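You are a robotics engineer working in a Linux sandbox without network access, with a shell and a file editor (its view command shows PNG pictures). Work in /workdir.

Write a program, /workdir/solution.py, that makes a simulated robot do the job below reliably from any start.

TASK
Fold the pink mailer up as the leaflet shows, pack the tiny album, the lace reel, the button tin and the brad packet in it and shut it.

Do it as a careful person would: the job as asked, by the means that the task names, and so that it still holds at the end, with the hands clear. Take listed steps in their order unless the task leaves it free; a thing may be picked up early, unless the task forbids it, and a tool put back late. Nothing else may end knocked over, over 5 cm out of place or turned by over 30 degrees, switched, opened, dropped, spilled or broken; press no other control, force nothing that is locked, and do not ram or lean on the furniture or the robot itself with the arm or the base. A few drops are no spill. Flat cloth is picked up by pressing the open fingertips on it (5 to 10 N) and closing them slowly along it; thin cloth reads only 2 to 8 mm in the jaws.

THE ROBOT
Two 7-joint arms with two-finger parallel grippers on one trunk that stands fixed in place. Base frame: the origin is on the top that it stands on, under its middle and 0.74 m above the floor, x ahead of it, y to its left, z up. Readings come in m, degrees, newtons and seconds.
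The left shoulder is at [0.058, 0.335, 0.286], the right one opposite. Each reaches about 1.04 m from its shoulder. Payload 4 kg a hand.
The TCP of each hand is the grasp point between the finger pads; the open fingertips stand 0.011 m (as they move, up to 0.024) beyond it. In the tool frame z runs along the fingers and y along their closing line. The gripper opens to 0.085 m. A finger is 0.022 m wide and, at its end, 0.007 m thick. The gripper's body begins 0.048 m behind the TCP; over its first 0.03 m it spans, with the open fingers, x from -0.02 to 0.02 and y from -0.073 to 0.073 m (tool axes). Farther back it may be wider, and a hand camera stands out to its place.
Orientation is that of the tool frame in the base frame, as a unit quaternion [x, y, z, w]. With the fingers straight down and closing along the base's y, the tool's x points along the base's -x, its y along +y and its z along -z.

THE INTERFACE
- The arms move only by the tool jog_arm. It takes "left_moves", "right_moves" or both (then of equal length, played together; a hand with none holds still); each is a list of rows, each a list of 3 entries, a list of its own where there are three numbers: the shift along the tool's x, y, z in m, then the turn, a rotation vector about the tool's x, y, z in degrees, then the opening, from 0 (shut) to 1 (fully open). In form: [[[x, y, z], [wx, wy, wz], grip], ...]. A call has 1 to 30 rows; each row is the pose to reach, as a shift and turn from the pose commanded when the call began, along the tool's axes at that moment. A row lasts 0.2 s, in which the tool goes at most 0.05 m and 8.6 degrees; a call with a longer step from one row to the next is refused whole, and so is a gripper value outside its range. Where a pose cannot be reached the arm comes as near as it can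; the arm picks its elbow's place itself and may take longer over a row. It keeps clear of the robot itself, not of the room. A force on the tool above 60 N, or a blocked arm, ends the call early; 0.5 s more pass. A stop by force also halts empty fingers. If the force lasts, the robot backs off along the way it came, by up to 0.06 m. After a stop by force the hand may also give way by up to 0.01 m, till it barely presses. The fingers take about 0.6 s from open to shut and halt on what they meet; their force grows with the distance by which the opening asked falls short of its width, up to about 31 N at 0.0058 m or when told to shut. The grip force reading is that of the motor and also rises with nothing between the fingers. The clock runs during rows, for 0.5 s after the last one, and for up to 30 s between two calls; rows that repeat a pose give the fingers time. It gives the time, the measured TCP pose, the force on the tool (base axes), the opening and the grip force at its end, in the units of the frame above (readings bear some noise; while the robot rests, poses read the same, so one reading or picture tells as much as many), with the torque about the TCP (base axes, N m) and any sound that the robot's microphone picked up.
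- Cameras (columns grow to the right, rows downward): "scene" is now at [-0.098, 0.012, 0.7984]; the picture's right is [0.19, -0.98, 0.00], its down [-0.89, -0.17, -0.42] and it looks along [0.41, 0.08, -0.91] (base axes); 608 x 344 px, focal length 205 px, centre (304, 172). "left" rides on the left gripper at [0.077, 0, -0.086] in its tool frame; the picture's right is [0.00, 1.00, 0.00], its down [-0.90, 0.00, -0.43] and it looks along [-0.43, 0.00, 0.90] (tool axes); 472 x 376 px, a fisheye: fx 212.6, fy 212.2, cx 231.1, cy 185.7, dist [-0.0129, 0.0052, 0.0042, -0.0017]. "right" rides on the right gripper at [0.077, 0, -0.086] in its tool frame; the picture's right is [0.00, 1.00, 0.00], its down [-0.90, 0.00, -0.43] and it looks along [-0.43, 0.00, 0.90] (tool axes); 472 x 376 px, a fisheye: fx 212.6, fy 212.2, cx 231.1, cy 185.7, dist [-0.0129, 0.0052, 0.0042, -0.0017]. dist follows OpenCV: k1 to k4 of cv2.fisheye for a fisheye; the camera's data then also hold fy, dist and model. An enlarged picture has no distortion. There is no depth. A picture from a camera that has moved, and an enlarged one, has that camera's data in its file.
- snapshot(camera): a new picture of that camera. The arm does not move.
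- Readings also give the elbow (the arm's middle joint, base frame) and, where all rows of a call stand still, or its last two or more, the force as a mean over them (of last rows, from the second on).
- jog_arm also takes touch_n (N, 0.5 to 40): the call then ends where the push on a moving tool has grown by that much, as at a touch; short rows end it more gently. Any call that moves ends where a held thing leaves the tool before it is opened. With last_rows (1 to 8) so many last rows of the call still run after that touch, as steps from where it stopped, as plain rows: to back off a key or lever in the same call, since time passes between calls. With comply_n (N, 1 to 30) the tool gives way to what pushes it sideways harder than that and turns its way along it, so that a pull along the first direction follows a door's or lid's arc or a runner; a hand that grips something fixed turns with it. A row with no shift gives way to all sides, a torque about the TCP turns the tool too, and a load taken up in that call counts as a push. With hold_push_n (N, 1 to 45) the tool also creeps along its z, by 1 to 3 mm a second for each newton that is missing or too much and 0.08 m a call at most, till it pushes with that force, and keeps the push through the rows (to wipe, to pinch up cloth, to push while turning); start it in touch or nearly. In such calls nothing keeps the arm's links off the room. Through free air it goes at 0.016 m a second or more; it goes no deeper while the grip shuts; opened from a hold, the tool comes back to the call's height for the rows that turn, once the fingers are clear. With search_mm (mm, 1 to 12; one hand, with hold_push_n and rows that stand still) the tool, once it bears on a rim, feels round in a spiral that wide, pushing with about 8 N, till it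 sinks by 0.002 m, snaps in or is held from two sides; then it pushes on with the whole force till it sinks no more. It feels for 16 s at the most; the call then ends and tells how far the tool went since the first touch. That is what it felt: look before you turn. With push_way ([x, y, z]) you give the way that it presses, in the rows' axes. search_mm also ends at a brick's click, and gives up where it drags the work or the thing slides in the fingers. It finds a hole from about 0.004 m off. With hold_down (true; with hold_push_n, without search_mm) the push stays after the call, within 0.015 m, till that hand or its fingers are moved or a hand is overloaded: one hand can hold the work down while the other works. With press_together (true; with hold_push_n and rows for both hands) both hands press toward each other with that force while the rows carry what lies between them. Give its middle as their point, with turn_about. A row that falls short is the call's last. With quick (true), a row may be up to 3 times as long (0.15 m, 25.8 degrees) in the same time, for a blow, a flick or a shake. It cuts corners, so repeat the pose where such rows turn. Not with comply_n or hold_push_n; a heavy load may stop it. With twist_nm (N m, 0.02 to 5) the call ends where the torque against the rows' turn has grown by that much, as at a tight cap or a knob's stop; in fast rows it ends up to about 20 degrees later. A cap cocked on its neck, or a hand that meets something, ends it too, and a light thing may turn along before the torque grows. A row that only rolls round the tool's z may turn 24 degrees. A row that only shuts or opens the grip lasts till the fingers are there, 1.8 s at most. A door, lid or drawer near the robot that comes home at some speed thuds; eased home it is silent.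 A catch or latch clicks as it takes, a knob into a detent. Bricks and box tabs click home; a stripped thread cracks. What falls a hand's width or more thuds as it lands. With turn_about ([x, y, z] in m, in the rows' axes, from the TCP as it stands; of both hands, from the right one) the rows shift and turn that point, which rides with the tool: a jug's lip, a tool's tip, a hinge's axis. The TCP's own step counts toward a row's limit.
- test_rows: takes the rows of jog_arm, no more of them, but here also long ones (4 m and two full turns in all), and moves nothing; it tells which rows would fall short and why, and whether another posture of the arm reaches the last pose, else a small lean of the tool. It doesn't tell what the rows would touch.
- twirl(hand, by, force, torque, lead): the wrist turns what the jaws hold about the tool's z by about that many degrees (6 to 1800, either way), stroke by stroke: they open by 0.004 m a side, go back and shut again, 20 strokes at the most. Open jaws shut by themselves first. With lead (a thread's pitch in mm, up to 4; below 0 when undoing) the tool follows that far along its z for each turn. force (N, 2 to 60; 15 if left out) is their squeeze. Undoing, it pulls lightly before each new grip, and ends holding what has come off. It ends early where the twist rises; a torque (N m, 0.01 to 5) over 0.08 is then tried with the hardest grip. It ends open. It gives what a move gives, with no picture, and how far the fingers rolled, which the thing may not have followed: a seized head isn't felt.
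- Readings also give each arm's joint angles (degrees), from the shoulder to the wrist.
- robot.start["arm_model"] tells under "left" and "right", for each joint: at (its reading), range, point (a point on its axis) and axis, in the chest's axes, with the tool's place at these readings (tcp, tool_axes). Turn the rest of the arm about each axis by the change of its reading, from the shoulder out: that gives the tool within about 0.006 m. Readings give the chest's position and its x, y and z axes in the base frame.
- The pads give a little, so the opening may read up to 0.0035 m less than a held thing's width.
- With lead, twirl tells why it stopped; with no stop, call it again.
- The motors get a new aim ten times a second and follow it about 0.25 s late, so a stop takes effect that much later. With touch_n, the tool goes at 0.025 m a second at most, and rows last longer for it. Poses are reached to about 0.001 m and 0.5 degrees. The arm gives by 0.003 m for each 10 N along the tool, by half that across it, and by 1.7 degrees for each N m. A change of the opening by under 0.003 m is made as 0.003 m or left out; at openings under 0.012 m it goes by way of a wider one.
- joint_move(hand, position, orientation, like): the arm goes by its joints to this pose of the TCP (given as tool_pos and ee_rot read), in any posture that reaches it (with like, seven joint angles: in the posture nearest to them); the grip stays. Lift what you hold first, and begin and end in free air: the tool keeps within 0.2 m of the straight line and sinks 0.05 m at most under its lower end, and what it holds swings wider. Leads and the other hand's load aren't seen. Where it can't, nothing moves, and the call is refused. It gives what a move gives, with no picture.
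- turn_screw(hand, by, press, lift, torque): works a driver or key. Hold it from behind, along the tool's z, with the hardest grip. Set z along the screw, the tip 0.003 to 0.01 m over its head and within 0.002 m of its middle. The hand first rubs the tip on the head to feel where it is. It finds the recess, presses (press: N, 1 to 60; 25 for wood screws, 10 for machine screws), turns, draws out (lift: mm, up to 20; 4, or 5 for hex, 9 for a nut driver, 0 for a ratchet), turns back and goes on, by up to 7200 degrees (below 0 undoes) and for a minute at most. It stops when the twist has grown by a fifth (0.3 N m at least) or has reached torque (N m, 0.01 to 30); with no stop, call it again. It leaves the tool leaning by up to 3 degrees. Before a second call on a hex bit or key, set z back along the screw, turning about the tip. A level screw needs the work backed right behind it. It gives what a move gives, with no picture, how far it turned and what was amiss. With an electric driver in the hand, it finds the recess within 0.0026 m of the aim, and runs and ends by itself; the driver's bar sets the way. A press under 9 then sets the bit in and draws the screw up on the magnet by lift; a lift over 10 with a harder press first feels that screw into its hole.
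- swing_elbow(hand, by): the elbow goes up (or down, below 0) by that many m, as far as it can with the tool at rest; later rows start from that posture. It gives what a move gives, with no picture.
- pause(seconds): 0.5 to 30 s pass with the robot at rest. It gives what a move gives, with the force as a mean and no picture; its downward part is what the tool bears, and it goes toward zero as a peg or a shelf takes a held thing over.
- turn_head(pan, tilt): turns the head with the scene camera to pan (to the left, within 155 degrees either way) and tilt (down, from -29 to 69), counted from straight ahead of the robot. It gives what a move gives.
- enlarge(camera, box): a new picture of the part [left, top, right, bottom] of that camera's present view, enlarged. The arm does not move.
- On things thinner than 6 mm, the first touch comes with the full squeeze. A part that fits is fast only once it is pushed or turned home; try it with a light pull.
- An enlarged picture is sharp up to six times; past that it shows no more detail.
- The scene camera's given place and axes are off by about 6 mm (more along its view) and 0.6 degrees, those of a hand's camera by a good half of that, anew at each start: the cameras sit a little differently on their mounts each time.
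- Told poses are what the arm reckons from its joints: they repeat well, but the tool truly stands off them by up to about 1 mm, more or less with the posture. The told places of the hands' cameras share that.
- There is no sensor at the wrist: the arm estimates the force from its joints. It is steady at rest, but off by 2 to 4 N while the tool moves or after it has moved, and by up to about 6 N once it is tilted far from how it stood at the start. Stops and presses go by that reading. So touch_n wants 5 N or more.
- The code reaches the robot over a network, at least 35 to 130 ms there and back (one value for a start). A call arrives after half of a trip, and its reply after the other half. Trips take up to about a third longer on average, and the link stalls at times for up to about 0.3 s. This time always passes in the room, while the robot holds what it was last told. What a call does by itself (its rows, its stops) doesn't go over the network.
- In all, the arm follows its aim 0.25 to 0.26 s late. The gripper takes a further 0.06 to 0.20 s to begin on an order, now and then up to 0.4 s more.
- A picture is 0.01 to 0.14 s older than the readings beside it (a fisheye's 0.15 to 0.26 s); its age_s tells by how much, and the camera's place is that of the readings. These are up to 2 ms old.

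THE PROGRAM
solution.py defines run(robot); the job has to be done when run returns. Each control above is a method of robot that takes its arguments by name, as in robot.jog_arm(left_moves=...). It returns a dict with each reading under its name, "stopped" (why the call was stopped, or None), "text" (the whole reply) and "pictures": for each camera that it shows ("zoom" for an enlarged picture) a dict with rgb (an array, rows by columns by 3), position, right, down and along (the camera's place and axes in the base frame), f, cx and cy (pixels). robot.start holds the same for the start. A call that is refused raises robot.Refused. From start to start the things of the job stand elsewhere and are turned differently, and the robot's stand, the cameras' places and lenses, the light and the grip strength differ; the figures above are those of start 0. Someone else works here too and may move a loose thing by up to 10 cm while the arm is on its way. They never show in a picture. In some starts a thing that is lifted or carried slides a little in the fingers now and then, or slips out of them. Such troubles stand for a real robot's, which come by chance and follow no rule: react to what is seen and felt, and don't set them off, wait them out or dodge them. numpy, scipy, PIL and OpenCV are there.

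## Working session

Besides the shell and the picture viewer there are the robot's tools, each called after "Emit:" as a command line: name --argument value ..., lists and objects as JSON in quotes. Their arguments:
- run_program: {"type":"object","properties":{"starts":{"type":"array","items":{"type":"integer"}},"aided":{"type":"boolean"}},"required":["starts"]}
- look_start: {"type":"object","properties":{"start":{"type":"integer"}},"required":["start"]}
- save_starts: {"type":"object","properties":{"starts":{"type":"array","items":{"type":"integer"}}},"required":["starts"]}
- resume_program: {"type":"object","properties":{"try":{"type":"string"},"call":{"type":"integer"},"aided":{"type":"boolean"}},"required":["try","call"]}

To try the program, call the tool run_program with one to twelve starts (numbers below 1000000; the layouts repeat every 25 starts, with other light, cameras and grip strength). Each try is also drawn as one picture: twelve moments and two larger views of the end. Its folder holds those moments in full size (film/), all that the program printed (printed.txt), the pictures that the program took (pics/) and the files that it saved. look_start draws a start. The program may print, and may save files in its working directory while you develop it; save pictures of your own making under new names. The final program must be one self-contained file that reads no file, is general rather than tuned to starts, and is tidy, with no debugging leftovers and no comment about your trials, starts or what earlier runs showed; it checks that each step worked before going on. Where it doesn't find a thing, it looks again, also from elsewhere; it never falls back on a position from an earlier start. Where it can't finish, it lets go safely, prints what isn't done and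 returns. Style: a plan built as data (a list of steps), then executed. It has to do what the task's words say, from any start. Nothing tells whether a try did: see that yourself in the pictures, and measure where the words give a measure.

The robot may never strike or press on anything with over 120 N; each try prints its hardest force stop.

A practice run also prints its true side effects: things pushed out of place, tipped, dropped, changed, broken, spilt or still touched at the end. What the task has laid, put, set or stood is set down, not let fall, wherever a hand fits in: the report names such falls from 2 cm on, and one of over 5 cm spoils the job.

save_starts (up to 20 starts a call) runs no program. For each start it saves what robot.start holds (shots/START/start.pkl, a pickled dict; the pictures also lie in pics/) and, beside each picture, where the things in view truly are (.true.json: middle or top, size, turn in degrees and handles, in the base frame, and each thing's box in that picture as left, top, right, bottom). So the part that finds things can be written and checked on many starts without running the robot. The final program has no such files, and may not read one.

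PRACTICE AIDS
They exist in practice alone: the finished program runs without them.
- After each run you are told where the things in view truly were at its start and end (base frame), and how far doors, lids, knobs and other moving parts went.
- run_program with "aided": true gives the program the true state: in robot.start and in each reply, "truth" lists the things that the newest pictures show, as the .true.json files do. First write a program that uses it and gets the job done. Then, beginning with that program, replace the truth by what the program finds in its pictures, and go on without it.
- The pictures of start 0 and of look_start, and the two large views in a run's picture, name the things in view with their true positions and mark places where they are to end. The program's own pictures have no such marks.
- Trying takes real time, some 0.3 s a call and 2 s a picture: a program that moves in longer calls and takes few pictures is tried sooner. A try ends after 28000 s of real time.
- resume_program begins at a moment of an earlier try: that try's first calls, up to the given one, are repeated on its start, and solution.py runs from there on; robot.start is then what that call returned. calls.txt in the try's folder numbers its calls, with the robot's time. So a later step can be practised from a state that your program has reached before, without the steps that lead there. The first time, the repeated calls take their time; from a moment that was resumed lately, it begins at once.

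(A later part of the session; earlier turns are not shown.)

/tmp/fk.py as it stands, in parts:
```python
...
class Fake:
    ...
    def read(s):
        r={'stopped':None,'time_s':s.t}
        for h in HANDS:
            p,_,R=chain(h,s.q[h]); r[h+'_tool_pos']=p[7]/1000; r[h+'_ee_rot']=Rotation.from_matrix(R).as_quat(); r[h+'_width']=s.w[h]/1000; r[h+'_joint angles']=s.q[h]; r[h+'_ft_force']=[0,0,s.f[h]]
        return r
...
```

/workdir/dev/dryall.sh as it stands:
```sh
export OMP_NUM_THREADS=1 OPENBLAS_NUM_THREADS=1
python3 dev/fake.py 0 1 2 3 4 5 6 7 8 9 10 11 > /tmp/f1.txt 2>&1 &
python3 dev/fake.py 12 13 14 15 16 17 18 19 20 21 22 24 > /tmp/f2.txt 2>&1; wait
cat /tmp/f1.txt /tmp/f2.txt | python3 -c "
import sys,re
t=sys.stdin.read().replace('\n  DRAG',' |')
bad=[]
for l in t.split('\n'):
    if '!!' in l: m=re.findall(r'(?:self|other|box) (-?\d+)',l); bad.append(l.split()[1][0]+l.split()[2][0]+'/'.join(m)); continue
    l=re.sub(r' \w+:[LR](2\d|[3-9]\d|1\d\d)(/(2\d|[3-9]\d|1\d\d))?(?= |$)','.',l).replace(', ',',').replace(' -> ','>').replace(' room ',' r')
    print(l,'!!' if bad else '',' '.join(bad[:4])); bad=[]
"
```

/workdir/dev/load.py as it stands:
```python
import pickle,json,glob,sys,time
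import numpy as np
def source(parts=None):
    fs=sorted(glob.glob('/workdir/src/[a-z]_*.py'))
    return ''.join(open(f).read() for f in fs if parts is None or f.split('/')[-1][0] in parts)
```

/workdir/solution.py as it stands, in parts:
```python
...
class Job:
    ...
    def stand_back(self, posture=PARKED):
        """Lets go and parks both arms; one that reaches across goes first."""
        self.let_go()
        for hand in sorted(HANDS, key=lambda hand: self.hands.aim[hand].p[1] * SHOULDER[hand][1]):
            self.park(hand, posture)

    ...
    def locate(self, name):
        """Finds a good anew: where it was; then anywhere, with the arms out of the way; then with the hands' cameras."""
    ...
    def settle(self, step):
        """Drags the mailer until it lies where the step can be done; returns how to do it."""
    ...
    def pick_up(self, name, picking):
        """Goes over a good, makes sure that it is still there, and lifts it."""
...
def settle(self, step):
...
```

```bash
cd /workdir; (timeout 570 bash dev/dryall.sh > /tmp/dryall.txt 2>&1 &) ; sleep 1; cat dev/aid.py
```

```text
# ================= development harness
import pickle, os, time as _time
_T = {}; _FRESH = []; _N = [0]; _LOG = []
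_call = Hands.call
def _c(self, name, **a):
    _N[0] += 1
    try: r = _call(self, name, **a)
    except self.robot.Refused as x:
        _N[0] -= 1; print('   REFUSED', name, str(x)[:200]); raise
    if r.get('truth') and r.get('pictures') and name in ('snapshot', 'enlarge'):
        _FRESH[:] = []
        for t in r['truth']:
            n = t['name'].replace('pink mailer ', '').replace('lid wing', 'wing').replace('tuck flap', 'tuck'); _T[n] = t; _FRESH.append(n)
    if r.get('heard'): print('   heard', _N[0], str(r['heard'])[:50])
    if VERB and name == 'jog_arm':
        for h in HANDS:
            if h + '_moves' in a and (len(a[h + '_moves']) <= 2 or 'hold_push_n' in a) and norm(np.array(r[h + '_ft_force'])) > 12: print('        F', _N[0], np.round(r[h + '_ft_force']).tolist(), 'z %.1f' % self.measured(h).tip[2], 'w %.1f' % self.width(h), (r['stopped'] or '')[:60])
    if name == 'joint_move':
        h = a['hand']; d = norm(self.measured(h).p - 1000 * np.array(a['position'])); F = norm(np.array(r[h + '_ft_force']))
        if d > 4 or F > 12: print('   flight', _N[0], h, 'miss %.0f force %.0f' % (d, F))
    if r.get('stopped') and 'left the tool' not in r['stopped']: print('   stopped', _N[0], name, r['stopped'][:160])
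    for k in r:
        if 'out of reach' in k: print('   reach', _N[0], k[:120], str(r[k])[:160])
    return r
Hands.call = _c
def true_place():
    V = {'front wall': (0, -66.5), 'back wall': (0, 66.4), 'right outer wall': (108.4, 0), 'left outer wall': (-108.4, 0)}
    A = [(0, 0)]; B = [_T['pink mailer']['centre'][:2]]
    for n in _FRESH:
        if n in V: A.append(V[n]); B.append(_T[n]['pivot'][:2])
    A = np.array(A); B = np.array(B) * 1000; a = A - A.mean(0); c = B - B.mean(0)
    th = np.degrees(np.arctan2((a[:, 0] * c[:, 1] - a[:, 1] * c[:, 0]).sum(), (a * c).sum())) if len(A) > 3 else _T['pink mailer']['yaw']
    return vec(*(B.mean(0) - turn(UP, th)[:2, :2] @ A.mean(0)), th)
def true_goods(mailer):
    out = {}
    for k in GOODS:
        if k in _T:
            t = _T[k]; p = vec(1000 * t['centre'][0], 1000 * t['centre'][1], t['yaw'] + (90 if k == 'tiny album' else 0))
            z = 1000 * t['centre'][2] - GOODS[k].height / 2
            inside = mailer is not None and (abs(uncarry(mailer, p * vec(1, 1, 0))[:2]) < (95, 60)).all()
            out[k] = Spot(p, CARD if inside else (4 if z > 2 else 0), bool(inside))
    return out
def short(n): return ''.join(w[0] for w in n.split() if w != 'the')
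_SHOTS = []
_picture = Eyes.picture
def _p(self, data, camera):
    p = _picture(self, data, camera)
    _SHOTS.append(dict(data=dict(data), camera=camera, mount=self.mounts[camera].copy(), gains=self.gains[camera], joints={h: self.hands.joints(h) for h in HANDS},
                       truth={k: _T[k] for k in _FRESH}, place=true_place() if 'pink mailer' in _FRESH else None, n=_N[0]))
    return p
Eyes.picture = _p
def dump(kind, **k):
    with open('log.pkl', 'ab') as f: pickle.dump(dict(kind=kind, shots=list(_SHOTS), all_truth=dict(_T), **k), f)
    _SHOTS.clear()
_track, _goods, _cal = Eyes.track, Eyes.check_good, Eyes.calibrate
def track(self, place, angles, step=None):
    _SHOTS.clear()
    if MODE == 'truth':
        self.zoom(carry(place, outline_cloud(angles)), 40)
        seen = true_place(), {n: _T[n]['now'] if n in _FRESH and 'now' in _T[n] else (step.leaves.get(n, angles[n]) if step and ('roll' not in step.name or True) else (dict(zip(step.leaves, (52, 37, 70))).get(n, angles[n]) if step else angles[n])) for n in angles}
    else: seen = _track(self, place, angles, step)
    if len(_SHOTS) > 1: print('   track', _N[0], 'took', len(_SHOTS), 'pictures')
    dump('track', place=place, angles=angles, step=step and step.name, seen=seen, overview=self.overview.data)
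    if MODE != 'truth' and 'pink mailer' in _T:
        if seen is None: print('   track: none', _N[0])
        else:
            e = seen[0] - true_place(); e[2] = wrap(e[2])
            off = ' '.join(f"{short(n)} {seen[1][n]:.0f}/{_T[n]['now']:.0f}" for n in _FRESH if n in angles and 'now' in _T[n] and abs(seen[1][n] - _T[n]['now']) > (7 if step and n in step.least else 20) and step)
            if norm(e * vec(1, 1, 2)) > 4 or off: print('   track', _N[0], 'error', e.round(1), off)
    return seen
def check_good(self, k, spot, table, mailer, camera):
    seen = _goods(self, k, spot, table, mailer, camera); t = true_goods(None).get(k)
    if seen is None: print('   good', _N[0], k, camera, 'not seen')
    elif t and k in _FRESH:
        e = seen.place - t.place; e[2] = 0 if GOODS[k].round else (e[2] + 90) % 180 - 90
        if norm(e * vec(1, 1, .5)) > (3 if camera != 'scene' else 6): print('   good', _N[0], k, camera, 'error', e.round(1))
    dump('good', name=k, spot=vars(spot), mailer=mailer, camera=camera, seen=seen and vars(seen), white=table.white, woody=table.woody)
    return seen
def calibrate(self, place, view_from):
    _SHOTS.clear(); p = _cal(self, place, view_from); dump('cal', seen=p)
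    if 'pink mailer' in _T: e = p - true_place(); e[2] = wrap(e[2]); print('calibrated: error', e.round(1), 'mount', self.mounts['scene'].round(1))
    return p
Eyes.track, Eyes.check_good, Eyes.calibrate = track, check_good, calibrate
_count = [0]
class _Stop(Exception): pass
_settle, _fold, _drag, _pack = Job.settle, Job.fold, Job.drag, Job.pack
def settle(self, step):
    hold = self.holding and (self.holding.hand, vars(self.holding.pose))
    tab = dict(vars(self.planner.table))
    with open(f'state_{_N[0]}.pkl', 'wb') as f:
        pickle.dump(dict(place=self.place, angles=self.angles, goods={k: vars(v) for k, v in self.goods.items()}, table=tab, hold=hold, mounts=self.eyes.mounts,
                         home=self.leaflet_home, first=self.first, passed=self.passed, played=self.played, gains=self.eyes.gains, aim={h: vars(p) for h, p in self.hands.aim.items()}, T=dict(_T), n=_N[0]), f)
    if STOP and STOP in step.name: raise _Stop()
    self._n0 = _N[0]; self._step = step.name; _count[0] += 1
    if STOP and STOP.isdigit() and _count[0] > int(STOP): raise _Stop()
    return _settle(self, step)
def state(self):
    return ' '.join(f"{short(n)}={_T[n]['now']:.0f}" for n in self.angles if n in _FRESH and abs(_T[n].get('now', 0)) > 2.5 and abs(_T[n]['now'] - 90) > 1.5)
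def fold(self, step, choice):
    p0 = self.place
    try: return _fold(self, step, choice)
    finally: print(f"#{self._n0} t={self.hands.now['time_s']:.0f} {short(step.name)} {choice.hand[0].upper()}{choice.room:.0f} w{[w is choice.way for w in step.ways].index(True)} -> {self.angles[list(step.least)[0]]:.0f} moved {(self.place - p0).round().astype(int).tolist()} {state(self)}")
def drag(self, pinch, path, choice):
    try: return _drag(self, pinch, path, choice)
    finally: print(f"#{self._n0} t={self.hands.now['time_s']:.0f} DRAG {choice.hand[0]}{choice.room:.0f} to {path[-1].round().astype(int).tolist()} miss {Planner.distance(self.place, path[-1]):.0f}")
def pack(self, step):
    try: return _pack(self, step)
    finally:
        t = true_goods(self.place).get(step.good)
        print(f"#{self._n0} t={self.hands.now['time_s']:.0f} {step.name} {self.goods[step.good].packed if step.good in self.goods else None}", t and (uncarry(self.place, t.place * vec(1, 1, 0))[:2] - GOODS[step.good].slot).round(1), t and round((t.place[2] - self.place[2] + 90) % 180 - 90))
Job.settle, Job.fold, Job.drag, Job.pack = settle, fold, drag, pack
_play = Job.play
def play(self, hand, moves):
    if not (VERB and any(v in self._step for v in VERB.split(',')) and len(moves) > 1): return _play(self, hand, moves)
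    h = self.hands
    for i, m in enumerate(moves):
        k = CHUNK
        for j in range(0, len(m.poses), k):
            part = m.poses[j:j + k]
            try: _play(self, hand, [Move(part, m.step, m.dwell if j + k >= len(m.poses) else 0, m.press)])
            finally:
                F = turn(UP, self.place[2]).T @ h.now[hand + '_ft_force']; err = uncarry(self.place, h.measured(hand).tip) - part[-1].tip
                self.eyes.zoom(carry(self.place, part[-1].tip[None] * vec(.8, .8, .5)), 75); d = true_place() - self.place
                print(f'      {_N[0]} m{i}.{j} F', F.round().astype(int).tolist(), 'err', err.round().astype(int).tolist(), 'w %.0f' % h.width(hand), 'oF', (turn(UP, self.place[2]).T @ h.now[OTHER[hand] + '_ft_force']).round().astype(int).tolist(), 'otip', uncarry(self.place, h.measured(OTHER[hand]).tip).round().astype(int).tolist(), 'box', (turn(UP, self.place[2]).T @ d).round().astype(int).tolist(), ' '.join(f"{short(n)}={_T[n]['now']:.0f}" for n in self.angles if n in _FRESH and abs(_T[n].get('now', 0)) > 2.5))
Job.play = play
if RESUME:
    def survey(self):
        s = pickle.load(open(RESUME, 'rb')); _N[0] = CALL or s['n']; _T.update(s['T'])
        self.place, self.angles, self.goods = s['place'], s['angles'], {k: Spot(**v) for k, v in s['goods'].items()}
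        self.eyes.mounts = s['mounts']; self.hands.aim = {h: Pose(**p) for h, p in s['aim'].items()}
        self.angles.update(SET); self.leaflet_home = s.get('home', vec(225, -35, -99.6) if '110_' in RESUME else None)
        self.table = table = Table.__new__(Table); table.leaflet = None; vars(table).update(s['table']); table.bumps = self.hands.bumps
        self.holding = s['hold'] and Hold(s['hold'][0], Pose(**s['hold'][1]), self.hands.joints(s['hold'][0]))
        self.passed = s.get('passed', set()); self.played = {k: [] for k in s.get('played', self.passed)}; self.eyes.gains = s.get('gains', {}); self.first = s['first']; self.plan = make_plan(self.first)
        if self.holding:
            for st in self.plan:
                for w in st.ways:
                    for p in w.holders:
                        if np.allclose(p.p, self.holding.pose.p) and np.allclose(p.R, self.holding.pose.R): self.holding.pose = p
        self.planner = Planner(table, self.eyes.snap('scene').eye, self.goods, self.leaflet_home); self.costs = self.planner.look_ahead(self.plan, self.options, FLAT)
    Job.survey = survey
_run = run
def run(robot):
    try: _run(robot)
    except _Stop: print('stopped for the test')
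```

```bash
cd /workdir; ls runs | tail -8; ls runs/114_start269 runs/114_start269/pics | tail -30; cat runs/114_start269/printed.txt | tail -20; tail -45 solution.py
```

```text
112_start262
112_start266
112_start269
112_start270
112_start273
112_start289
113_start269
114_start269
runs/114_start269:
calls.txt
film
film.png
log.pkl
pics
printed.txt
solution.py

runs/114_start269/pics:
301_zoom.json
301_zoom.png
302_scene.json
302_scene.png
307_zoom.json
307_zoom.png
310_left.json
310_left.png
323_zoom.json
323_zoom.png
335_zoom.json
335_zoom.png
339_left.json
339_left.png
tiny album 77.26673088963182
   REFUSED joint_move it found no way there; nothing moved
   REFUSED joint_move it found no way there; nothing moved
True
   stopped 286 jog_arm stopped in row 5 (left hand): the force on the tool changed by as much as was asked; the commanded pose now lies on the row's line, as far along as the tool got
   stopped 296 jog_arm stopped in row 2 (left hand): the force on the tool changed by as much as was asked; the commanded pose now lies on the row's line, as far along as the tool got
Traceback (most recent call last):
  File "solution.py", line 2398, in run
    job.pick_up(step.good, best)
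    ~~~~~~~~~~~^^^^^^^^^^^^^^^^^
  File "solution.py", line 2204, in pick_up
    raise Hitch(f"the {name} is not in the fingers")
<run_path>.Hitch: the lace reel is not in the fingers
            part = m.poses[j:j + k]
            try: _play(self, hand, [Move(part, m.step, m.dwell if j + k >= len(m.poses) else 0, m.press)])
            finally:
                F = turn(UP, self.place[2]).T @ h.now[hand + '_ft_force']; err = uncarry(self.place, h.measured(hand).tip) - part[-1].tip
                self.eyes.zoom(carry(self.place, part[-1].tip[None] * vec(.8, .8, .5)), 75); d = true_place() - self.place
                print(f'      {_N[0]} m{i}.{j} F', F.round().astype(int).tolist(), 'err', err.round().astype(int).tolist(), 'w %.0f' % h.width(hand), 'oF', (turn(UP, self.place[2]).T @ h.now[OTHER[hand] + '_ft_force']).round().astype(int).tolist(), 'otip', uncarry(self.place, h.measured(OTHER[hand]).tip).round().astype(int).tolist(), 'box', (turn(UP, self.place[2]).T @ d).round().astype(int).tolist(), ' '.join(f"{short(n)}={_T[n]['now']:.0f}" for n in self.angles if n in _FRESH and abs(_T[n].get('now', 0)) > 2.5))
Job.play = play
if RESUME:
    def survey(self):
        s = pickle.load(open(RESUME, 'rb')); _N[0] = CALL or s['n']; _T.update(s['T'])
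        self.place, self.angles, self.goods = s['place'], s['angles'], {k: Spot(**v) for k, v in s['goods'].items()}
        self.eyes.mounts = s['mounts']; self.hands.aim = {h: Pose(**p) for h, p in s['aim'].items()}
        self.angles.update(SET); self.leaflet_home = s.get('home', vec(225, -35, -99.6) if '110_' in RESUME else None)
        self.table = table = Table.__new__(Table); table.leaflet = None; vars(table).update(s['table']); table.bumps = self.hands.bumps
        self.holding = s['hold'] and Hold(s['hold'][0], Pose(**s['hold'][1]), self.hands.joints(s['hold'][0]))
        self.passed = s.get('passed', set()); self.played = {k: [] for k in s.get('played', self.passed)}; self.eyes.gains = s.get('gains', {}); self.first = s['first']; self.plan = make_plan(self.first)
        if self.holding:
            for st in self.plan:
                for w in st.ways:
                    for p in w.holders:
                        if np.allclose(p.p, self.holding.pose.p) and np.allclose(p.R, self.holding.pose.R): self.holding.pose = p
        self.planner = Planner(table, self.eyes.snap('scene').eye, self.goods, self.leaflet_home); self.costs = self.planner.look_ahead(self.plan, self.options, FLAT)
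    Job.survey = survey
_run = run
def run(robot):
    try: _run(robot)
    except _Stop: print('stopped for the test')
def run(robot):
    job = Job(robot); job.survey(); job.let_go(); job.stand_back(); h = job.hands
    for step in [s for s in job.plan if s.good]:
        job.locate(step.good)
        way = step.ways[0]; best = None
        for room, place, grip in job.pickups(step.good, way, 'left')[:6]:
            c = job.planner.rehearse(place, Way([Move([grip.shifted(UP * CARRY_HEIGHT), grip])]), 'left')
            if best is None or c.room > best.room: best = c
        job.pick_up(step.good, best)
        back = h.aim['left'], h.joints('left')
        p = vec(330, 60, 480); cands = []
        for a in range(0, 360, 45):
            pose = aimed(p, vec(-0.6, -0.55, 0.58), toward(a)); q = postures_for('left', pose); r = self_room('left', q) - 99 * (norm(chain('left', q)[0][:, 7] - pose.p) > 3) - posture_unease(q) / 3
            cands.append((r.max(), a, pose, q[r.argmax()]))
        r, a, pose, q = max(cands, key=lambda c: c[0]); print(step.good, r)
        print(h.fly('left', pose, q, job.scenery()))
        job.eyes.zoom(p[None], 70)
        h.fly('left', back[0], back[1], job.scenery()); job.let_go(); job.park('left')
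```

```bash
cd /workdir; cat src/d_vision.py
```

```text
# ---------------------------------------------------------------- pictures

PINK = 0.05
TABLE_TINT = vec(1.07, 1, 0.87)


class Picture:
    """A picture with its camera. A mount error is a shift and a turn in the camera's own axes."""

    def __init__(self, data, mount, balls, gains=1.0):
        self.data, self.mount = data, mount
        raw = cv2.GaussianBlur(data["rgb"].astype(np.float32), (0, 0), 0.7)
        red, green, blue = cv2.split((raw + 4) * np.float32(gains))
        # In an overexposed picture the card's red is cut off first; what is left of its pinkness restores it.
        red += (raw[..., 0] > 250) * (raw[..., 1] < 250) * np.maximum(np.minimum(4 * (red - 2 * green + blue), 1.38 * green - red), 0)
        self.rgb, self.pink = cv2.merge([red, green, blue]), (red - 2 * green + blue) / (red + green + blue)
        self.card = np.clip((self.pink - PINK) / 0.04 + 0.5, 0, 1) * (blue > 0.8 * green) * (red < 2.2 * green)
        self.warm = np.log(red / blue)
        self.eye, axes = self.camera(mount)
        self.clear = np.ones(self.pink.shape, np.float32)
        for middle, radius in zip(balls[:, :3], balls[:, 3]):
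            if (middle - self.eye) @ axes[:, 2] > 2 * radius + 25:
                ring = toward(np.arange(0, 360, 30)) @ aimed(middle, middle - self.eye, axes[:, 0]).R.T
                cv2.fillConvexPoly(self.clear, np.int32(self.pixels(middle + ring * (radius + 8))), 0)

    def gains(self):
        """What the colours must be multiplied by for the table, the brightest thing round the robot, to have its usual tint."""
        pixels = self.pixels(plane(span(40, 440, 8), span(-500, 500, 8)))
        colours = np.stack([sample(channel, pixels) for channel in cv2.split(self.rgb)], -1)[sample(self.clear, pixels) > 0.99]
        colours = colours[(colours[:, 1] > 0.85 * np.percentile(np.r_[colours[:, 1], 0], 90)) & (colours.max(1) < 254)]
        return TABLE_TINT / np.median(colours / colours[:, 1:2], 0) if len(colours) > 50 else 1.0

    def camera(self, mount):
        axes = np.column_stack([self.data[k] for k in ("right", "down", "along")])
        return 1000 * np.array(self.data["position"]) + axes @ mount[:3], axes @ turn(mount[3:], norm(mount[3:]))

    def pixels(self, points, mount=None):
        eye, axes = self.camera(self.mount if mount is None else mount)
        d, data = (points - eye) @ axes, self.data
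        if "dist" in data:
            angle = np.arctan2(norm(d[..., :2]), d[..., 2])[..., None]
            flat = unit(d[..., :2]) * angle * np.polyval(np.r_[data["dist"][::-1], 1], angle ** 2)
        else:
            flat = d[..., :2] / np.maximum(d[..., 2:], 1)
        return flat * vec(data["f"], data.get("fy", data["f"])) + vec(data["cx"], data["cy"]) - 0.5

    def scale(self, point):
        """Pixels to a mm at this point."""
        return self.data["f"] / norm(point - self.eye)

    def step_down(self, image, pixels, normals, reach):
        """Where the image falls most along each normal, within reach: how far on, and the levels before and after."""
        offsets = np.arange(-np.ceil(reach) - 3, np.ceil(reach) + 3.1, 0.5)
        line = pixels[:, None] + normals[:, None] * offsets[:, None]
        sideways = normals[:, None, ::-1] * [1, -1]
        profile = np.mean([sample(image, line + sideways * k) for k in (-1.5, 0, 1.5)], 0)
        fall = profile[:, 4:-8] - profile[:, 8:-4]
        i, n = fall[:, 1:-1].argmax(1) + 1, np.arange(len(pixels))
        before, at, after = (fall[n, i + k] for k in (-1, 0, 1))
        nudge = np.clip((after - before) / (2 * np.maximum(2 * at - before - after, 1e-9)), -1, 1)
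        return offsets[i + 6] + nudge / 2, profile[n, i], np.min([profile[n, i + k] for k in (8, 10, 12)], 0)


def sample(image, pixels):
    """The image's values at these pixels, or 0 outside it."""
    return ndimage.map_coordinates(image, [pixels[..., 1], pixels[..., 0]], order=1)


def solve(residuals, guess, prior, spread):
    """Robust Gauss-Newton steps; residuals are in mm. Returns the values and how uncertain each stays."""
    for _ in range(3):
        r = residuals(guess)
        J = np.column_stack([(residuals(guess + d) - r) / 0.05 for d in 0.05 * np.eye(len(guess))])
        weight = 1 / (1 + (r / max(0.6, 1.5 * np.median(abs(r)))) ** 2) / 4
        normal = J.T @ (J * weight[:, None]) + np.diag(spread ** -2.0)
        guess = guess - np.linalg.solve(normal, J.T @ (weight * r) + (guess - prior) / spread ** 2)
    return guess, np.sqrt(np.diag(np.linalg.inv(normal)))


# ---------------------------------------------------------------- seeing the mailer

def stencil(outline):
    image = np.zeros((660, 660), np.uint8)
    return cv2.fillPoly(image, [np.int32(np.round(outline)) + 330], 1).astype(bool)


def cut_marks(name):
    """Which points of a panel's rim lie on a cut edge rather than on a crease."""
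    u, v = np.int32(np.round(RIMS[name][0] + 2.5 * RIMS[name][1])[:, :2].T) + 330
    return ~np.any([STENCILS[i, v, u] for i, other in enumerate(PANELS) if other == PANELS[name][0] or PANELS[other][0] == name], 0)


STENCILS = np.array([stencil(panel[3]) for panel in PANELS.values()])
RIM_PANEL = np.concatenate([[i] * len(RIMS[name][0]) for i, name in enumerate(PANELS)])
RIM_POINT, RIM_OUT = (np.concatenate([RIMS[name][k] for name in PANELS]) for k in (0, 1))
RIM_CUT = np.concatenate([cut_marks(name) for name in PANELS])


def first_hit(frames, eye, points):
    """How far beyond each point the ray from the eye first meets the card; all in the mailer's frame."""
    R, t = frames
    start, way = (eye - t)[:, None] @ R, unit(points - eye) @ R
    length = -start[..., 2] / np.where(abs(way[..., 2]) < 1e-6, 1e-6, way[..., 2])
    u, v = (np.clip(start[..., k] + way[..., k] * length + 330.5, 0, 659).astype(int) for k in (0, 1))
    return np.where(STENCILS[np.arange(len(R))[:, None], v, u], length, np.inf).min(0) - norm(points - eye)


def rims(frames, eye):
    """The rims of the faces that are turned to the eye, and which way is outward from each."""
    R, t = frames
    side = np.sign(np.sum((eye - t) * R[..., 2], 1))[RIM_PANEL, None]
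    return (np.einsum("nij,nj->ni", R[RIM_PANEL], RIM_POINT + UP * side * CARD / 2) + t[RIM_PANEL],
            np.einsum("nij,nj->ni", R[RIM_PANEL], RIM_OUT))


class Outline:
    """The card's edges, looked for within reach of where they should be.

    An edge shows against the background, or as a dull line on the pink where its cut face is turned to the eye.
    A panel that is seen edge-on shows none.
    """

    def __init__(self, picture, place, angles, reach):
        self.picture, self.eye, frames = picture, uncarry(place, picture.eye), folded(angles)
        points, out = rims(frames, self.eye)
        rays, along = unit(points - self.eye), np.einsum("nij,nj->ni", frames[0][RIM_PANEL], np.cross(UP, RIM_OUT))
        across = unit(np.cross(along, rays))
        across *= np.sign(np.sum(across * out, 1, keepdims=True))
        shows = np.all([np.isinf(first_hit(frames, self.eye, points + across * d)) for d in (3, 4 + reach / 2)], 0)
        if reach < 7:
            shows |= RIM_CUT & (np.sum(out * rays, 1) < -0.55) & (first_hit(frames, self.eye, points + across * 1.5) > -4)
        shows &= abs(np.sum(frames[0][RIM_PANEL, :, 2] * rays, 1)) > 0.07
        pixels = picture.pixels(carry(place, points))
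        chosen = np.flatnonzero(shows & (norm(across) > 0.5) & (sample(picture.clear, pixels) > 0.5))
        pixels, normals = pixels[chosen], picture.pixels(carry(place, points + across))[chosen] - pixels[chosen]
        scale, normals = norm(normals), unit(normals)
        offset, inside, outside = picture.step_down(picture.pink, pixels, normals, reach * picture.scale(place * vec(1, 1, 0)))
        self.panel = RIM_PANEL[chosen]
        self.found = (inside > PINK) & (outside < inside - 0.045) & (abs(offset) < reach * scale + 0.5)
        self.index, self.seen, self.normals = (a[self.found] for a in (chosen, pixels + normals * offset[:, None], normals / scale[:, None]))

    def misses(self, place, angles, mount=None):
        """How far the edges that were found lie from where these values put them."""
        points = carry(place, rims(folded(angles), self.eye)[0][self.index])
        return np.sum((self.picture.pixels(points, mount) - self.seen) * self.normals, 1)

    def share(self, name="floor"):
        """How much was found of the edges of a panel and of all that hang on it."""
        family = [name]
        for other, panel in PANELS.items():
            family += [other] * (panel[0] in family)
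        own = self.found[np.isin(list(PANELS), family)[self.panel]]
        return (own.sum() + 3) / (len(own) + 3)


def cover(picture, place, angles, names=PANELS):
    """The pixels that the named panels cover."""
    mask = np.zeros(picture.card.shape, np.uint8)
    for R, t, name in zip(*folded(angles), PANELS):
        if name in names:
            cv2.fillPoly(mask, [np.int32(16 * picture.pixels(carry(place, flat_points(PANELS[name][3]) @ R.T + t)))], 1, shift=4)
    return mask


def agreement(picture, place, angles):
    """How well the mailer, so placed and folded, covers the pink and meets its edges; an edge counts only once."""
    scale, outline = picture.scale(place * vec(1, 1, 0)), Outline(picture, place, angles, 3)
    edges = np.zeros(picture.card.shape, np.uint8)
    for pixel in np.int32(outline.seen * 16).tolist():
        cv2.circle(edges, pixel, int(64 * scale), 1, -1, shift=4)
    area = np.sum((picture.card - 0.5) * picture.clear * cover(picture, place, angles)) / 40 + edges.sum() / 90
    return area / scale ** 2 - 0.45 * np.sum(~outline.found)


def refine(picture, place, angles, give, reaches):
    """Fits the place, and the angles of the panels that may give by so many degrees, to the edges."""
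    def unpack(values):
        return values[:3], {**angles, **{name: np.clip(a, *swing_range(name)) for name, a in zip(give, values[3:])}}

    values = prior = np.r_[place, [angles[name] for name in give]]
    for reach in reaches:
        outline = Outline(picture, *unpack(values), reach)
        if outline.found.sum() > 10:
            values = solve(lambda v: outline.misses(*unpack(v)), values, prior, np.r_[10, 10, 4, list(give.values())])[0]
    return unpack(values)


def fit_mailer(picture, place, guesses, loose, watched):
    """The place and angles that explain a picture, starting from guesses at the angles of which the first is the likeliest.

    Only the loose panels can have turned. The watched ones are tried at all angles, and others whose edges are missed
    at those that are not much farther folded.
    """
    def give(angles):
        return {name: 6.0 if name in watched else 3.0 if abs(angles[name]) > 8 else 0.7 for name in loose}

    fits = [refine(picture, place, angles, give(angles), (14, 8, 5, 4)) for angles in guesses]
    place, angles = fits[np.argmax([agreement(picture, *fit) + 3 * (fit is fits[0]) for fit in fits])]
    for _ in range(4):
        outline = Outline(picture, place, angles, 3.5)
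        doubts = [name for name in loose if "top" not in name and (name in watched or outline.share(name) < 0.7)]
        turns = [(name, a) for name in doubts for a in span(*swing_range(name), 4)
                 if abs(a - angles[name]) > 3 and (name in watched or a < max(guess[name] for guess in guesses) + 35)]
        gains = [agreement(picture, place, {**angles, name: a}) - (3 if name in watched else 5) for name, a in turns]
        if not turns or max(gains) < agreement(picture, place, angles):
            break
        name, a = turns[np.argmax(gains)]
        place, angles = refine(picture, place, {**angles, name: a}, {**give(angles), name: 6.0}, (6, 4))
    return refine(picture, place, angles, give(angles), (3,))


def search_mailer(picture, angles, near=None):
    """The place at which the mailer, so folded, lies most in the pink; anywhere, or within a hand's width of `near`."""
    pink, points = np.maximum(picture.card, 0.5 * (1 - picture.clear)), cloud(angles)

    def best_near(place, reach, swing, step, thin):
        places = place + grid(span(-reach, reach, step), span(-reach, reach, step), span(-swing, swing, step / 2)).reshape(-1, 3)
        blurred = cv2.GaussianBlur(pink, (0, 0), max(0.5, 0.4 * step * picture.scale(place * vec(1, 1, 0))))
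        score = sample(blurred, picture.pixels(carry(places, points[::thin]))).mean(1)
        return score.max(), places[score.argmax()]

    def home_in(place, reach):
        for search in ((reach, 30, 20, 4), (21, 10, 7, 2), (6, 3, 2, 1)):
            score, place = best_near(place, *search)
        return score, place

    if near is not None:
        return home_in(near, 140)[1]
    cells = plane(span(0, 750, 10), span(-600, 600, 10))
    density = ndimage.gaussian_filter(sample(pink * picture.clear, picture.pixels(cells)), 10)
    middle = cells.reshape(-1, 3)[density.argmax()]
    return max((home_in(middle + UP * yaw, 220) for yaw in range(0, 360, 60)), key=lambda found: found[0])[1]


def fit_mounts(looks, cameras):
    """Fits the cameras' mounts to looks at the flat mailer. A look is (rough place, {camera: picture}).

    Returns the mounts and the place in the last look.
    """
    n = len(cameras)
    values = prior = np.r_[np.zeros(6 * n), np.concatenate([place for place, _ in looks])]
    spread = np.r_[np.concatenate([np.repeat([6, 0.6] if c == "scene" else [3.5, 0.35], 3) for c in cameras]),
                   np.full(3 * len(looks), 50)]

    def unpack(values):
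        return dict(zip(cameras, values[:6 * n].reshape(-1, 6))), values[6 * n:].reshape(-1, 3)

    for reach in (22, 12, 6, 3, 2):
        mounts, places = unpack(values)
        matches = []
        for i, (_, pictures) in enumerate(looks):
            for camera, picture in pictures.items():
                picture.mount = mounts[camera]
                matches.append((i, camera, Outline(picture, places[i], FLAT, reach)))

        def residuals(values):
            mounts, places = unpack(values)
            return np.concatenate([outline.misses(places[i], FLAT, mounts[camera]) for i, camera, outline in matches])

        values = solve(residuals, values, prior, spread)[0]
    mounts, places = unpack(values)
    return mounts, places[-1]


# ---------------------------------------------------------------- seeing the table

EASEL, EASEL_LEAN = vec(210, 96, 265), 62.0     # the leaflet's half width, half depth and height; its face's angle
EASEL_FOOT = plane(*(span(-half, half, 40) for half in EASEL[:2])).reshape(-1, 3)
DRAWINGS = ((-148, 223, 82, 46), (52, 147, 81, 52), (-100, 52, 107, 74), (104, 47, 114, 73))


def on_leaflet(right, up):
    """Points of the leaflet's face, in its easel's frame."""
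    return np.stack([right, up * cos(EASEL_LEAN) - 94, up * sin(EASEL_LEAN)], -1)


def easel_room(place, points):
    """How far points lie from the leaflet's easel, if it stands at this place."""
    x, y, z = np.moveaxis(uncarry(place, points), -1, 0)
    beyond = np.max([z * cos(EASEL_LEAN) - (y + EASEL[1]) * sin(EASEL_LEAN), y - EASEL[1], z - EASEL[2], 0 * z], 0)
    return np.hypot(beyond, np.maximum(abs(x) - EASEL[0], 0))


def find_leaflet(picture):
    """The place of the leaflet's easel, known by its four boldest drawings, or None if it isn't in view."""
    ring = toward(np.arange(0, 360, 45)).T
    marks = np.array([[on_leaflet(u + k * w * ring[0], v + k * h * ring[1]) for k in (0.3, 0.72)] for u, v, w, h in DRAWINGS])
    ink = cv2.GaussianBlur(np.clip(picture.pink / 0.08, 0, 1), (0, 0), 1.5)
    ink, paper = ink * picture.clear, (1 - ink) * picture.clear

    def contrasts(places):
        pixels = picture.pixels(carry(places, marks))
        return (sample(ink, pixels[..., 0, :, :]) + sample(paper, pixels[..., 1, :, :])).mean(-1) - 1

    places = grid(span(-200, 800, 20), span(-700, 700, 20), span(-80, 80, 8)).reshape(-1, 3)
    places[:, 2] += heading(places - picture.eye) - 90
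    for step in (8, 3, 1):
        place = places[np.sort(contrasts(places))[:, :3].sum(1).argmax()]
        places = place + grid(*(span(-3 * d, 3 * d, d) for d in (step, step, step / 4))).reshape(-1, 3)
    return place if np.sort(contrasts(place))[1] > 0.66 else None


class Table:
    """The table's edge beside the flat mailer, the wall behind the table, the leaflet and the other things on it."""
    CELL, CORNER, DEPTH = 5.0, vec(-300, -800), 845.0

    def __init__(self, picture, place, bumps, leaflet):
        cells = plane(*(c + self.CELL * np.arange(n) for c, n in zip(self.CORNER, (240, 320))))
        pixels = picture.pixels(cells)
        beyond = ndimage.distance_transform_edt(~STENCILS.any(0))
        local = uncarry(place, cells)[..., :2] + 330
        from_mailer = ndimage.map_coordinates(beyond, [local[..., 1], local[..., 0]], order=1, cval=99)
        known = (sample(picture.clear, pixels) > 0.99) & (from_mailer > 8)
        warm = sample(picture.warm, pixels)
        near = known & (from_mailer < 50)
        self.woody = max(np.percentile(warm[near], 40), 0.18) + 0.25
        wood = warm > self.woody
        self.white = np.median([sample(channel, pixels[near & ~wood]) for channel in cv2.split(picture.rgb)], 1)
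        self.find_edge(picture, cells, np.where(wood, 1, -1) * known * (norm(cells - place * vec(1, 1, 0)) < 480))
        shade = np.log(sample(picture.rgb[..., 1], pixels) + 1)
        marked = abs(shade - ndimage.median_filter(shade, 7)) > 0.12
        things = ndimage.binary_opening(wood & known, np.ones((2, 2))) | (marked & ndimage.binary_erosion(known, iterations=2))
        things = ndimage.binary_closing(things & (self.inside(cells) > 12), np.ones((9, 9))) & (from_mailer > 4)
        things = ndimage.binary_opening(ndimage.binary_fill_holes(things), np.ones((5, 5)))
        self.leaflet, self.bumps = find_leaflet(picture) if leaflet is None else leaflet, bumps
        things |= self.headroom(cells) < 5
        self.free = self.CELL * (ndimage.distance_transform_edt(~things) - ndimage.distance_transform_edt(things))

    def find_edge(self, picture, cells, votes):
        best = 0
        for out in toward(np.arange(-180, 180, 1.5)):
            profile = np.bincount(np.int32((cells @ out).ravel() / 5 + 300), votes.ravel(), 600)
            before = np.cumsum(profile) - profile
            contrast = np.maximum(profile.sum() - before, 0) * np.maximum(-before, 0)
            if contrast.max() > best:
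                best, self.out, self.offset = contrast.max(), out, 5 * (contrast.argmax() - 300)
        along = np.cross(UP, self.out)
        middle = np.mean(cells[votes != 0] @ along)
        for reach in (14, 6):
            marks = span(middle - 450, middle + 450, 6)
            points = self.out * self.offset + along * marks[:, None]
            pixels = picture.pixels(points)
            normals = picture.pixels(points + self.out) - pixels
            offset, inner, outer = picture.step_down(-picture.warm, pixels, unit(normals), reach * norm(normals).mean())
            good = (inner - outer > 0.25) & (sample(picture.clear, pixels) > 0.5)
            good &= sample(picture.pink, pixels - 8 * normals) < PINK
            if good.sum() < 20:
                raise GiveUp("the table's edge was not found")
            miss = (offset / norm(normals))[good]
            shift, slope = solve(lambda v: v[0] + v[1] * marks[good] / 100 - miss, vec(0, 0), 0, vec(50, 50))[0]
            self.out, self.offset = unit(self.out - along * slope / 100), self.offset + shift
            along = np.cross(UP, self.out)

    def inside(self, points):
        """How far points lie within the edge."""
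        return self.offset - points @ self.out

    def clearance(self, points):
        """How far points lie over the table or beside it."""
        return np.hypot(np.maximum(points[..., 2], 0), np.minimum(self.inside(points), 0))

    def headroom(self, points):
        """How far points lie from what is tall: the wall, the leaflet and whatever an arm has run into."""
        room = self.DEPTH - self.inside(points)
        if self.leaflet is not None:
            room = np.minimum(room, easel_room(self.leaflet, points))
        for bump in self.bumps:
            room = np.minimum(room, norm(points - bump))
        return room

    @contextlib.contextmanager
    def without_leaflet(self):
        leaflet, self.leaflet = self.leaflet, None
        yield
        self.leaflet = leaflet

    def arm_room(self, balls):
        return (self.headroom(balls) - ARM_RADII).min(-1)

    def room(self, points):
        """How far points on the table lie from the other things."""
        i, j = np.moveaxis(np.int32((points[..., :2] - self.CORNER) / self.CELL + 0.5), -1, 0)
        return self.free[np.clip(i, 0, self.free.shape[0] - 1), np.clip(j, 0, self.free.shape[1] - 1)]
```

```bash
cd /workdir; python3 - <<'E'
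s=open('solution.py').read()
s=s.replace("""    for step in [s for s in job.plan if s.good]:
        job.locate(step.good)
        way = step.ways[0]; best = None
""","""    job.settle([s for s in job.plan if s.good][0]); job.stand_back()
    for step in [s for s in job.plan if s.good][1:]:
        job.locate(step.good)
        way = step.ways[0]; best = None
""")
s=s.replace("""        job.pick_up(step.good, best)
        back =""","""        try: job.pick_up(step.good, best)
        except Hitch as x: print(x); continue
        back =""")
open('solution.py','w').write(s)
E
tail -22 solution.py | head -10
```

```text
    try: _run(robot)
    except _Stop: print('stopped for the test')
def run(robot):
    job = Job(robot); job.survey(); job.let_go(); job.stand_back(); h = job.hands
    job.settle([s for s in job.plan if s.good][0]); job.stand_back()
    for step in [s for s in job.plan if s.good][1:]:
        job.locate(step.good)
        way = step.ways[0]; best = None
        for room, place, grip in job.pickups(step.good, way, 'left')[:6]:
            c = job.planner.rehearse(place, Way([Move([grip.shifted(UP * CARRY_HEIGHT), grip])]), 'left')
```

Emit:
resume_program --try "112_start269" --call 260 --aided true

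```text
start 269: the program ran to its end; ended at 804 s after 76 calls; force stops 0; side effects: none; picture: runs/115_start269/film.png
truly, at the start (base frame, m): pink mailer middle [0.214, -0.178, 0.002], turned 79.0 degrees; tiny album middle [0.369, 0.149, 0.014], turned -178.0 degrees; pink mailer inside top [0.21, -0.177, 0.003], turned 79.0 degrees; lace reel middle [0.284, 0.149, 0.014], turned 179.0 degrees; button tin middle [0.37, 0.249, 0.014], turned 171.0 degrees; brad packet middle [0.288, 0.249, 0.013], turned 175.0 degrees; pink mailer right front ear middle [0.336, -0.065, 0.002], turned to -0.0 degrees (shut 90.0, open 0.0); wooden goods platter middle [0.33, 0.199, 0.005], turned 179.0 degrees; pink mailer front wall middle [0.311, -0.197, 0.002], turned to 0.0 degrees (shut 90.0, open 0.0); pink mailer right outer wall middle [0.241, -0.04, 0.002], turned to 0.0 degrees (shut 90.0, open 0.0); pink mailer right wall top middle [0.248, -0.005, 0.002], turned to 0.0 degrees (shut 90.0, open 0.0); pink mailer right inner wall middle [0.255, 0.03, 0.002], turned to 0.0 degrees (shut 90.0, open 0.0); pink mailer left front ear middle [0.284, -0.329, 0.002], turned to -0.0 degrees (shut 90.0, open 0.0); pink mailer right back ear middle [0.144, -0.027, 0.002], turned to 0.0 degrees (shut 90.0, open 0.0)
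truly, at the end (base frame, m): pink mailer middle [0.371, -0.259, 0.002], turned -90.0 degrees; tiny album middle [0.369, 0.149, 0.014], turned -178.0 degrees; pink mailer inside top [0.375, -0.259, 0.003], turned -90.0 degrees; lace reel middle [0.284, 0.148, 0.014], turned 173.0 degrees; button tin middle [0.369, 0.248, 0.014], turned 172.0 degrees; brad packet middle [0.289, 0.25, 0.013], turned 174.0 degrees; pink mailer tuck flap middle [0.44, -0.259, 0.225], turned to -0.0 degrees (shut 90.0, open 0.0); pink mailer right lid wing middle [0.439, -0.381, 0.133], turned to 0.0 degrees (shut 90.0, open 0.0); pink mailer lid middle [0.439, -0.259, 0.132], turned to 0.1 degrees (shut 90.0, open 0.0); pink mailer right wall top middle [0.371, -0.365, 0.066], turned to 92.8 degrees (shut 90.0, open 0.0); pink mailer right outer wall middle [0.371, -0.368, 0.034], turned to 89.6 degrees (shut 90.0, open 0.0); pink mailer right inner wall middle [0.371, -0.361, 0.034], turned to 86.5 degrees (shut 90.0, open 0.0); pink mailer left lid wing middle [0.438, -0.138, 0.133], turned to 0.9 degrees (shut 90.0, open 0.0); pink mailer back wall middle [0.438, -0.259, 0.034], turned to 89.5 degrees (shut 90.0, open 0.0); pink mailer front wall middle [0.305, -0.259, 0.034], turned to 90.2 degrees (shut 90.0, open 0.0); pink mailer left wall top middle [0.371, -0.154, 0.067], turned to 89.0 degrees (shut 90.0, open 0.0)
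truly, parts that move: pink mailer right front ear turns from 90 (shut) to 0 (open) degrees: -0 at the start, -0 to -0 on the way, -0 at the end; pink mailer front wall turns from 90 (shut) to 0 (open) degrees: 0 at the start, 0 to 90.2 on the way, 90.2 at the end; pink mailer right outer wall turns from 90 (shut) to 0 (open) degrees: 0 at the start, 0 to 89.6 on the way, 89.6 at the end; pink mailer right wall top turns from 90 (shut) to 0 (open) degrees: 0 at the start, 0 to 92.9 on the way, 92.8 at the end; pink mailer right inner wall turns from 90 (shut) to 0 (open) degrees: 0 at the start, 0 to 86.5 on the way, 86.5 at the end; pink mailer left front ear turns from 90 (shut) to 0 (open) degrees: -0 at the start, -0 to -0 on the way, -0 at the end; pink mailer right back ear turns from 90 (shut) to 0 (open) degrees: 0 at the start, 0 to 0 on the way, 0 at the end; pink mailer left inner wall turns from 90 (shut) to 0 (open) degrees: 90.3 at the start, 90.3 to 90.4 on the way, 90.4 at the end
#264 t=697 DRAG l24 to [372, -260, -90] miss 2
lace reel 77.26673088963182
   REFUSED joint_move it found no way there; nothing moved
   REFUSED joint_move it found no way there; nothing moved
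True
   stopped 290 jog_arm stopped in row 5 (left hand): the force on the tool changed by as much as was asked; the commanded pose now lies on the row's line, as far along as the tool got
button tin 77.26673088963182
   REFUSED joint_move it found no way there; nothing moved
True
   stopped 310 jog_arm stopped in row 5 (left hand): the force on the tool changed by as much as was asked; the commanded pose now lies on the row's line, as far along as the tool got
brad packet 77.26673088963182
   REFUSED joint_move it found no way there; nothing moved
True
   stopped 329 jog_arm stopped in row 5 (left hand): the force on the tool changed by as much as was asked; the commanded pose now lies on the row's line, as far along as the tool got
```

```bash
cd /workdir; ls runs/115_start269/pics/*.png; grep -n enlarge runs/115_start269/calls.txt | tail -20
```

```text
runs/115_start269/pics/301_zoom.png
runs/115_start269/pics/302_scene.png
runs/115_start269/pics/310_zoom.png
runs/115_start269/pics/314_zoom.png
runs/115_start269/pics/317_zoom.png
runs/115_start269/pics/320_left.png
runs/115_start269/pics/332_zoom.png
runs/115_start269/pics/339_zoom.png
runs/115_start269/pics/342_left.png
runs/115_start269/pics/354_zoom.png
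runs/115_start269/pics/361_zoom.png
runs/115_start269/pics/364_left.png
runs/115_start269/pics/373_zoom.png
186:186 457.1 s enlarge
190:190 463.2 s enlarge
193:193 466.1 s enlarge
209:209 506.2 s enlarge
214:214 524.0 s enlarge
217:217 527.0 s enlarge
227:227 547.4 s enlarge
234:234 565.5 s enlarge
238:238 575.1 s enlarge
242:242 596.1 s enlarge
245:245 599.0 s enlarge
260:260 638.8 s enlarge
268:268 689.1 s enlarge
272:272 696.9 s enlarge
275:275 702.9 s enlarge
287:287 721.3 s enlarge
294:294 738.2 s enlarge
307:307 756.4 s enlarge
314:314 772.5 s enlarge
325:325 789.3 s enlarge
```

```bash
cd /workdir; python3 - <<'E'
from PIL import Image
import glob
fs=['runs/115_start269/pics/%s_zoom.png'%n for n in (317,332,339,354,361,373)]
ims=[Image.open(f).convert('RGB') for f in fs]
w,h=ims[0].size; print(w,h)
S=Image.new('RGB',(3*500,2*284))
for i,m in enumerate(ims): S.paste(m.resize((500,284)),((i%3)*500,(i//3)*284))
S.save('pics/s.png')
E
cat /tmp/dryall.txt
```

```text
608 344
```

View /workdir/pics/s.png

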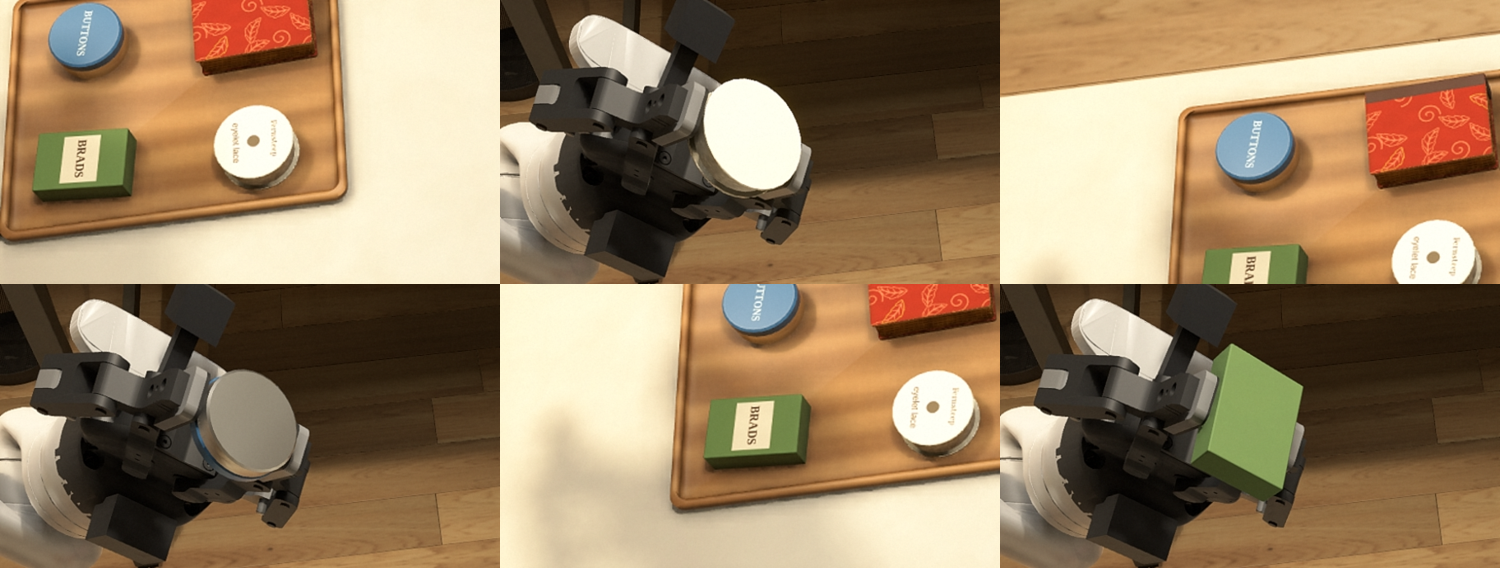

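```bash
cd /workdir; cat dev/logs.py; ls runs/113_start269/pics/*.png | xargs -n1 basename | tr '\n' ' '; cat runs/113_start269/printed.txt | tail -30; cat /tmp/dryall.txt
```

```text
exec(open('/workdir/dev/load.py').read()); exec(source())
def read(run):
    f=open(f'/workdir/runs/{run}/log.pkl','rb'); L=[]
    while True:
        try: L.append(pickle.load(f))
        except EOFError: return L
def balls_of(joints):
    return np.concatenate([np.c_[arm_balls(h,joints[h]),ARM_RADII] for h in HANDS]+[TRUNK_BALLS[:7],*BASE_BALLS.values()])
def short(n): return ''.join(w[0] for w in n.split() if w != 'the')
def gains_of(L):
    G={}
    for e in L:
        if 'overview' in e and 'scene' not in G: G['scene']=Picture(e['overview'],e['shots'][-1]['mount'],balls_of(e['shots'][-1]['joints'])).gains()
        for s in e['shots']:
            if s['camera']!='scene' and s['camera'] not in G: G[s['camera']]=Picture(s['data'],s['mount'],balls_of(s['joints'])).gains()
    return G
def pic_of(s,G): return Picture(s['data'],s['mount'],balls_of(s['joints']),s.get('gains',G.get(s['camera'],1)))
300_zoom.png 301_scene.png 306_zoom.png 310_zoom.png 311_zoom.png 316_left.png 325_zoom.png 326_zoom.png 330_zoom.png 331_scene.png 332_zoom.png 333_zoom.png 334_zoom.png 335_zoom.png 338_zoom.png 339_scene.png 340_zoom.png 341_zoom.png 342_zoom.png 343_zoom.png 347_left.png 348_left.png 350_left.png 351_left.png 352_left.png 353_left.png 354_left.png 355_left.png 357_left.png 358_left.png 361_right.png 362_right.png 363_right.png 364_right.png 365_right.png 366_right.png 369_right.png 370_right.png 371_right.png 372_right.png 373_right.png 374_right.png 376_right.png 377_right.png 378_right.png 379_right.png 380_right.png 381_right.png    good 296 tiny album scene not seen
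   good 298 tiny album scene not seen
   good 299 tiny album scene not seen
   good 300 tiny album scene not seen
   good 301 tiny album scene not seen
   good 305 tiny album left not seen
   good 308 tiny album left not seen
   good 310 tiny album left not seen
   good 311 tiny album left not seen
   good 312 tiny album left not seen
   good 313 tiny album left not seen
   good 315 tiny album left not seen
   good 319 tiny album right not seen
   good 321 tiny album right not seen
   good 322 tiny album right not seen
   good 323 tiny album right not seen
   good 324 tiny album right not seen
   good 326 tiny album right not seen
   good 328 tiny album right not seen
   good 329 tiny album right not seen
   good 330 tiny album right not seen
   good 331 tiny album right not seen
   good 333 tiny album right not seen
   good 335 tiny album right not seen
   good 336 tiny album right not seen
   good 337 tiny album right not seen
   good 338 tiny album right not seen
#284 t=780 pack the tiny album False [-229.1  -95.4] 20
Stopped: the tiny album is not to be seen.
Not done: pack the tiny album; pack the lace reel; pack the button tin; pack the brad packet; bend the tuck; fold the left wing in; fold the right wing in; shut the lid
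```

```bash
cd /workdir; python3 - <<'E'
from PIL import Image
import glob
fs=['runs/113_start269/pics/%s.png'%n for n in ('330_zoom','331_scene','332_zoom','333_zoom','347_left','361_right')]
ims=[Image.open(f).convert('RGB') for f in fs]
S=Image.new('RGB',(3*540,2*344))
for i,m in enumerate(ims): m.thumbnail((540,344)); S.paste(m,((i%3)*540,(i//3)*344))
S.save('pics/s.png')
E
```

```text
(no output)
```

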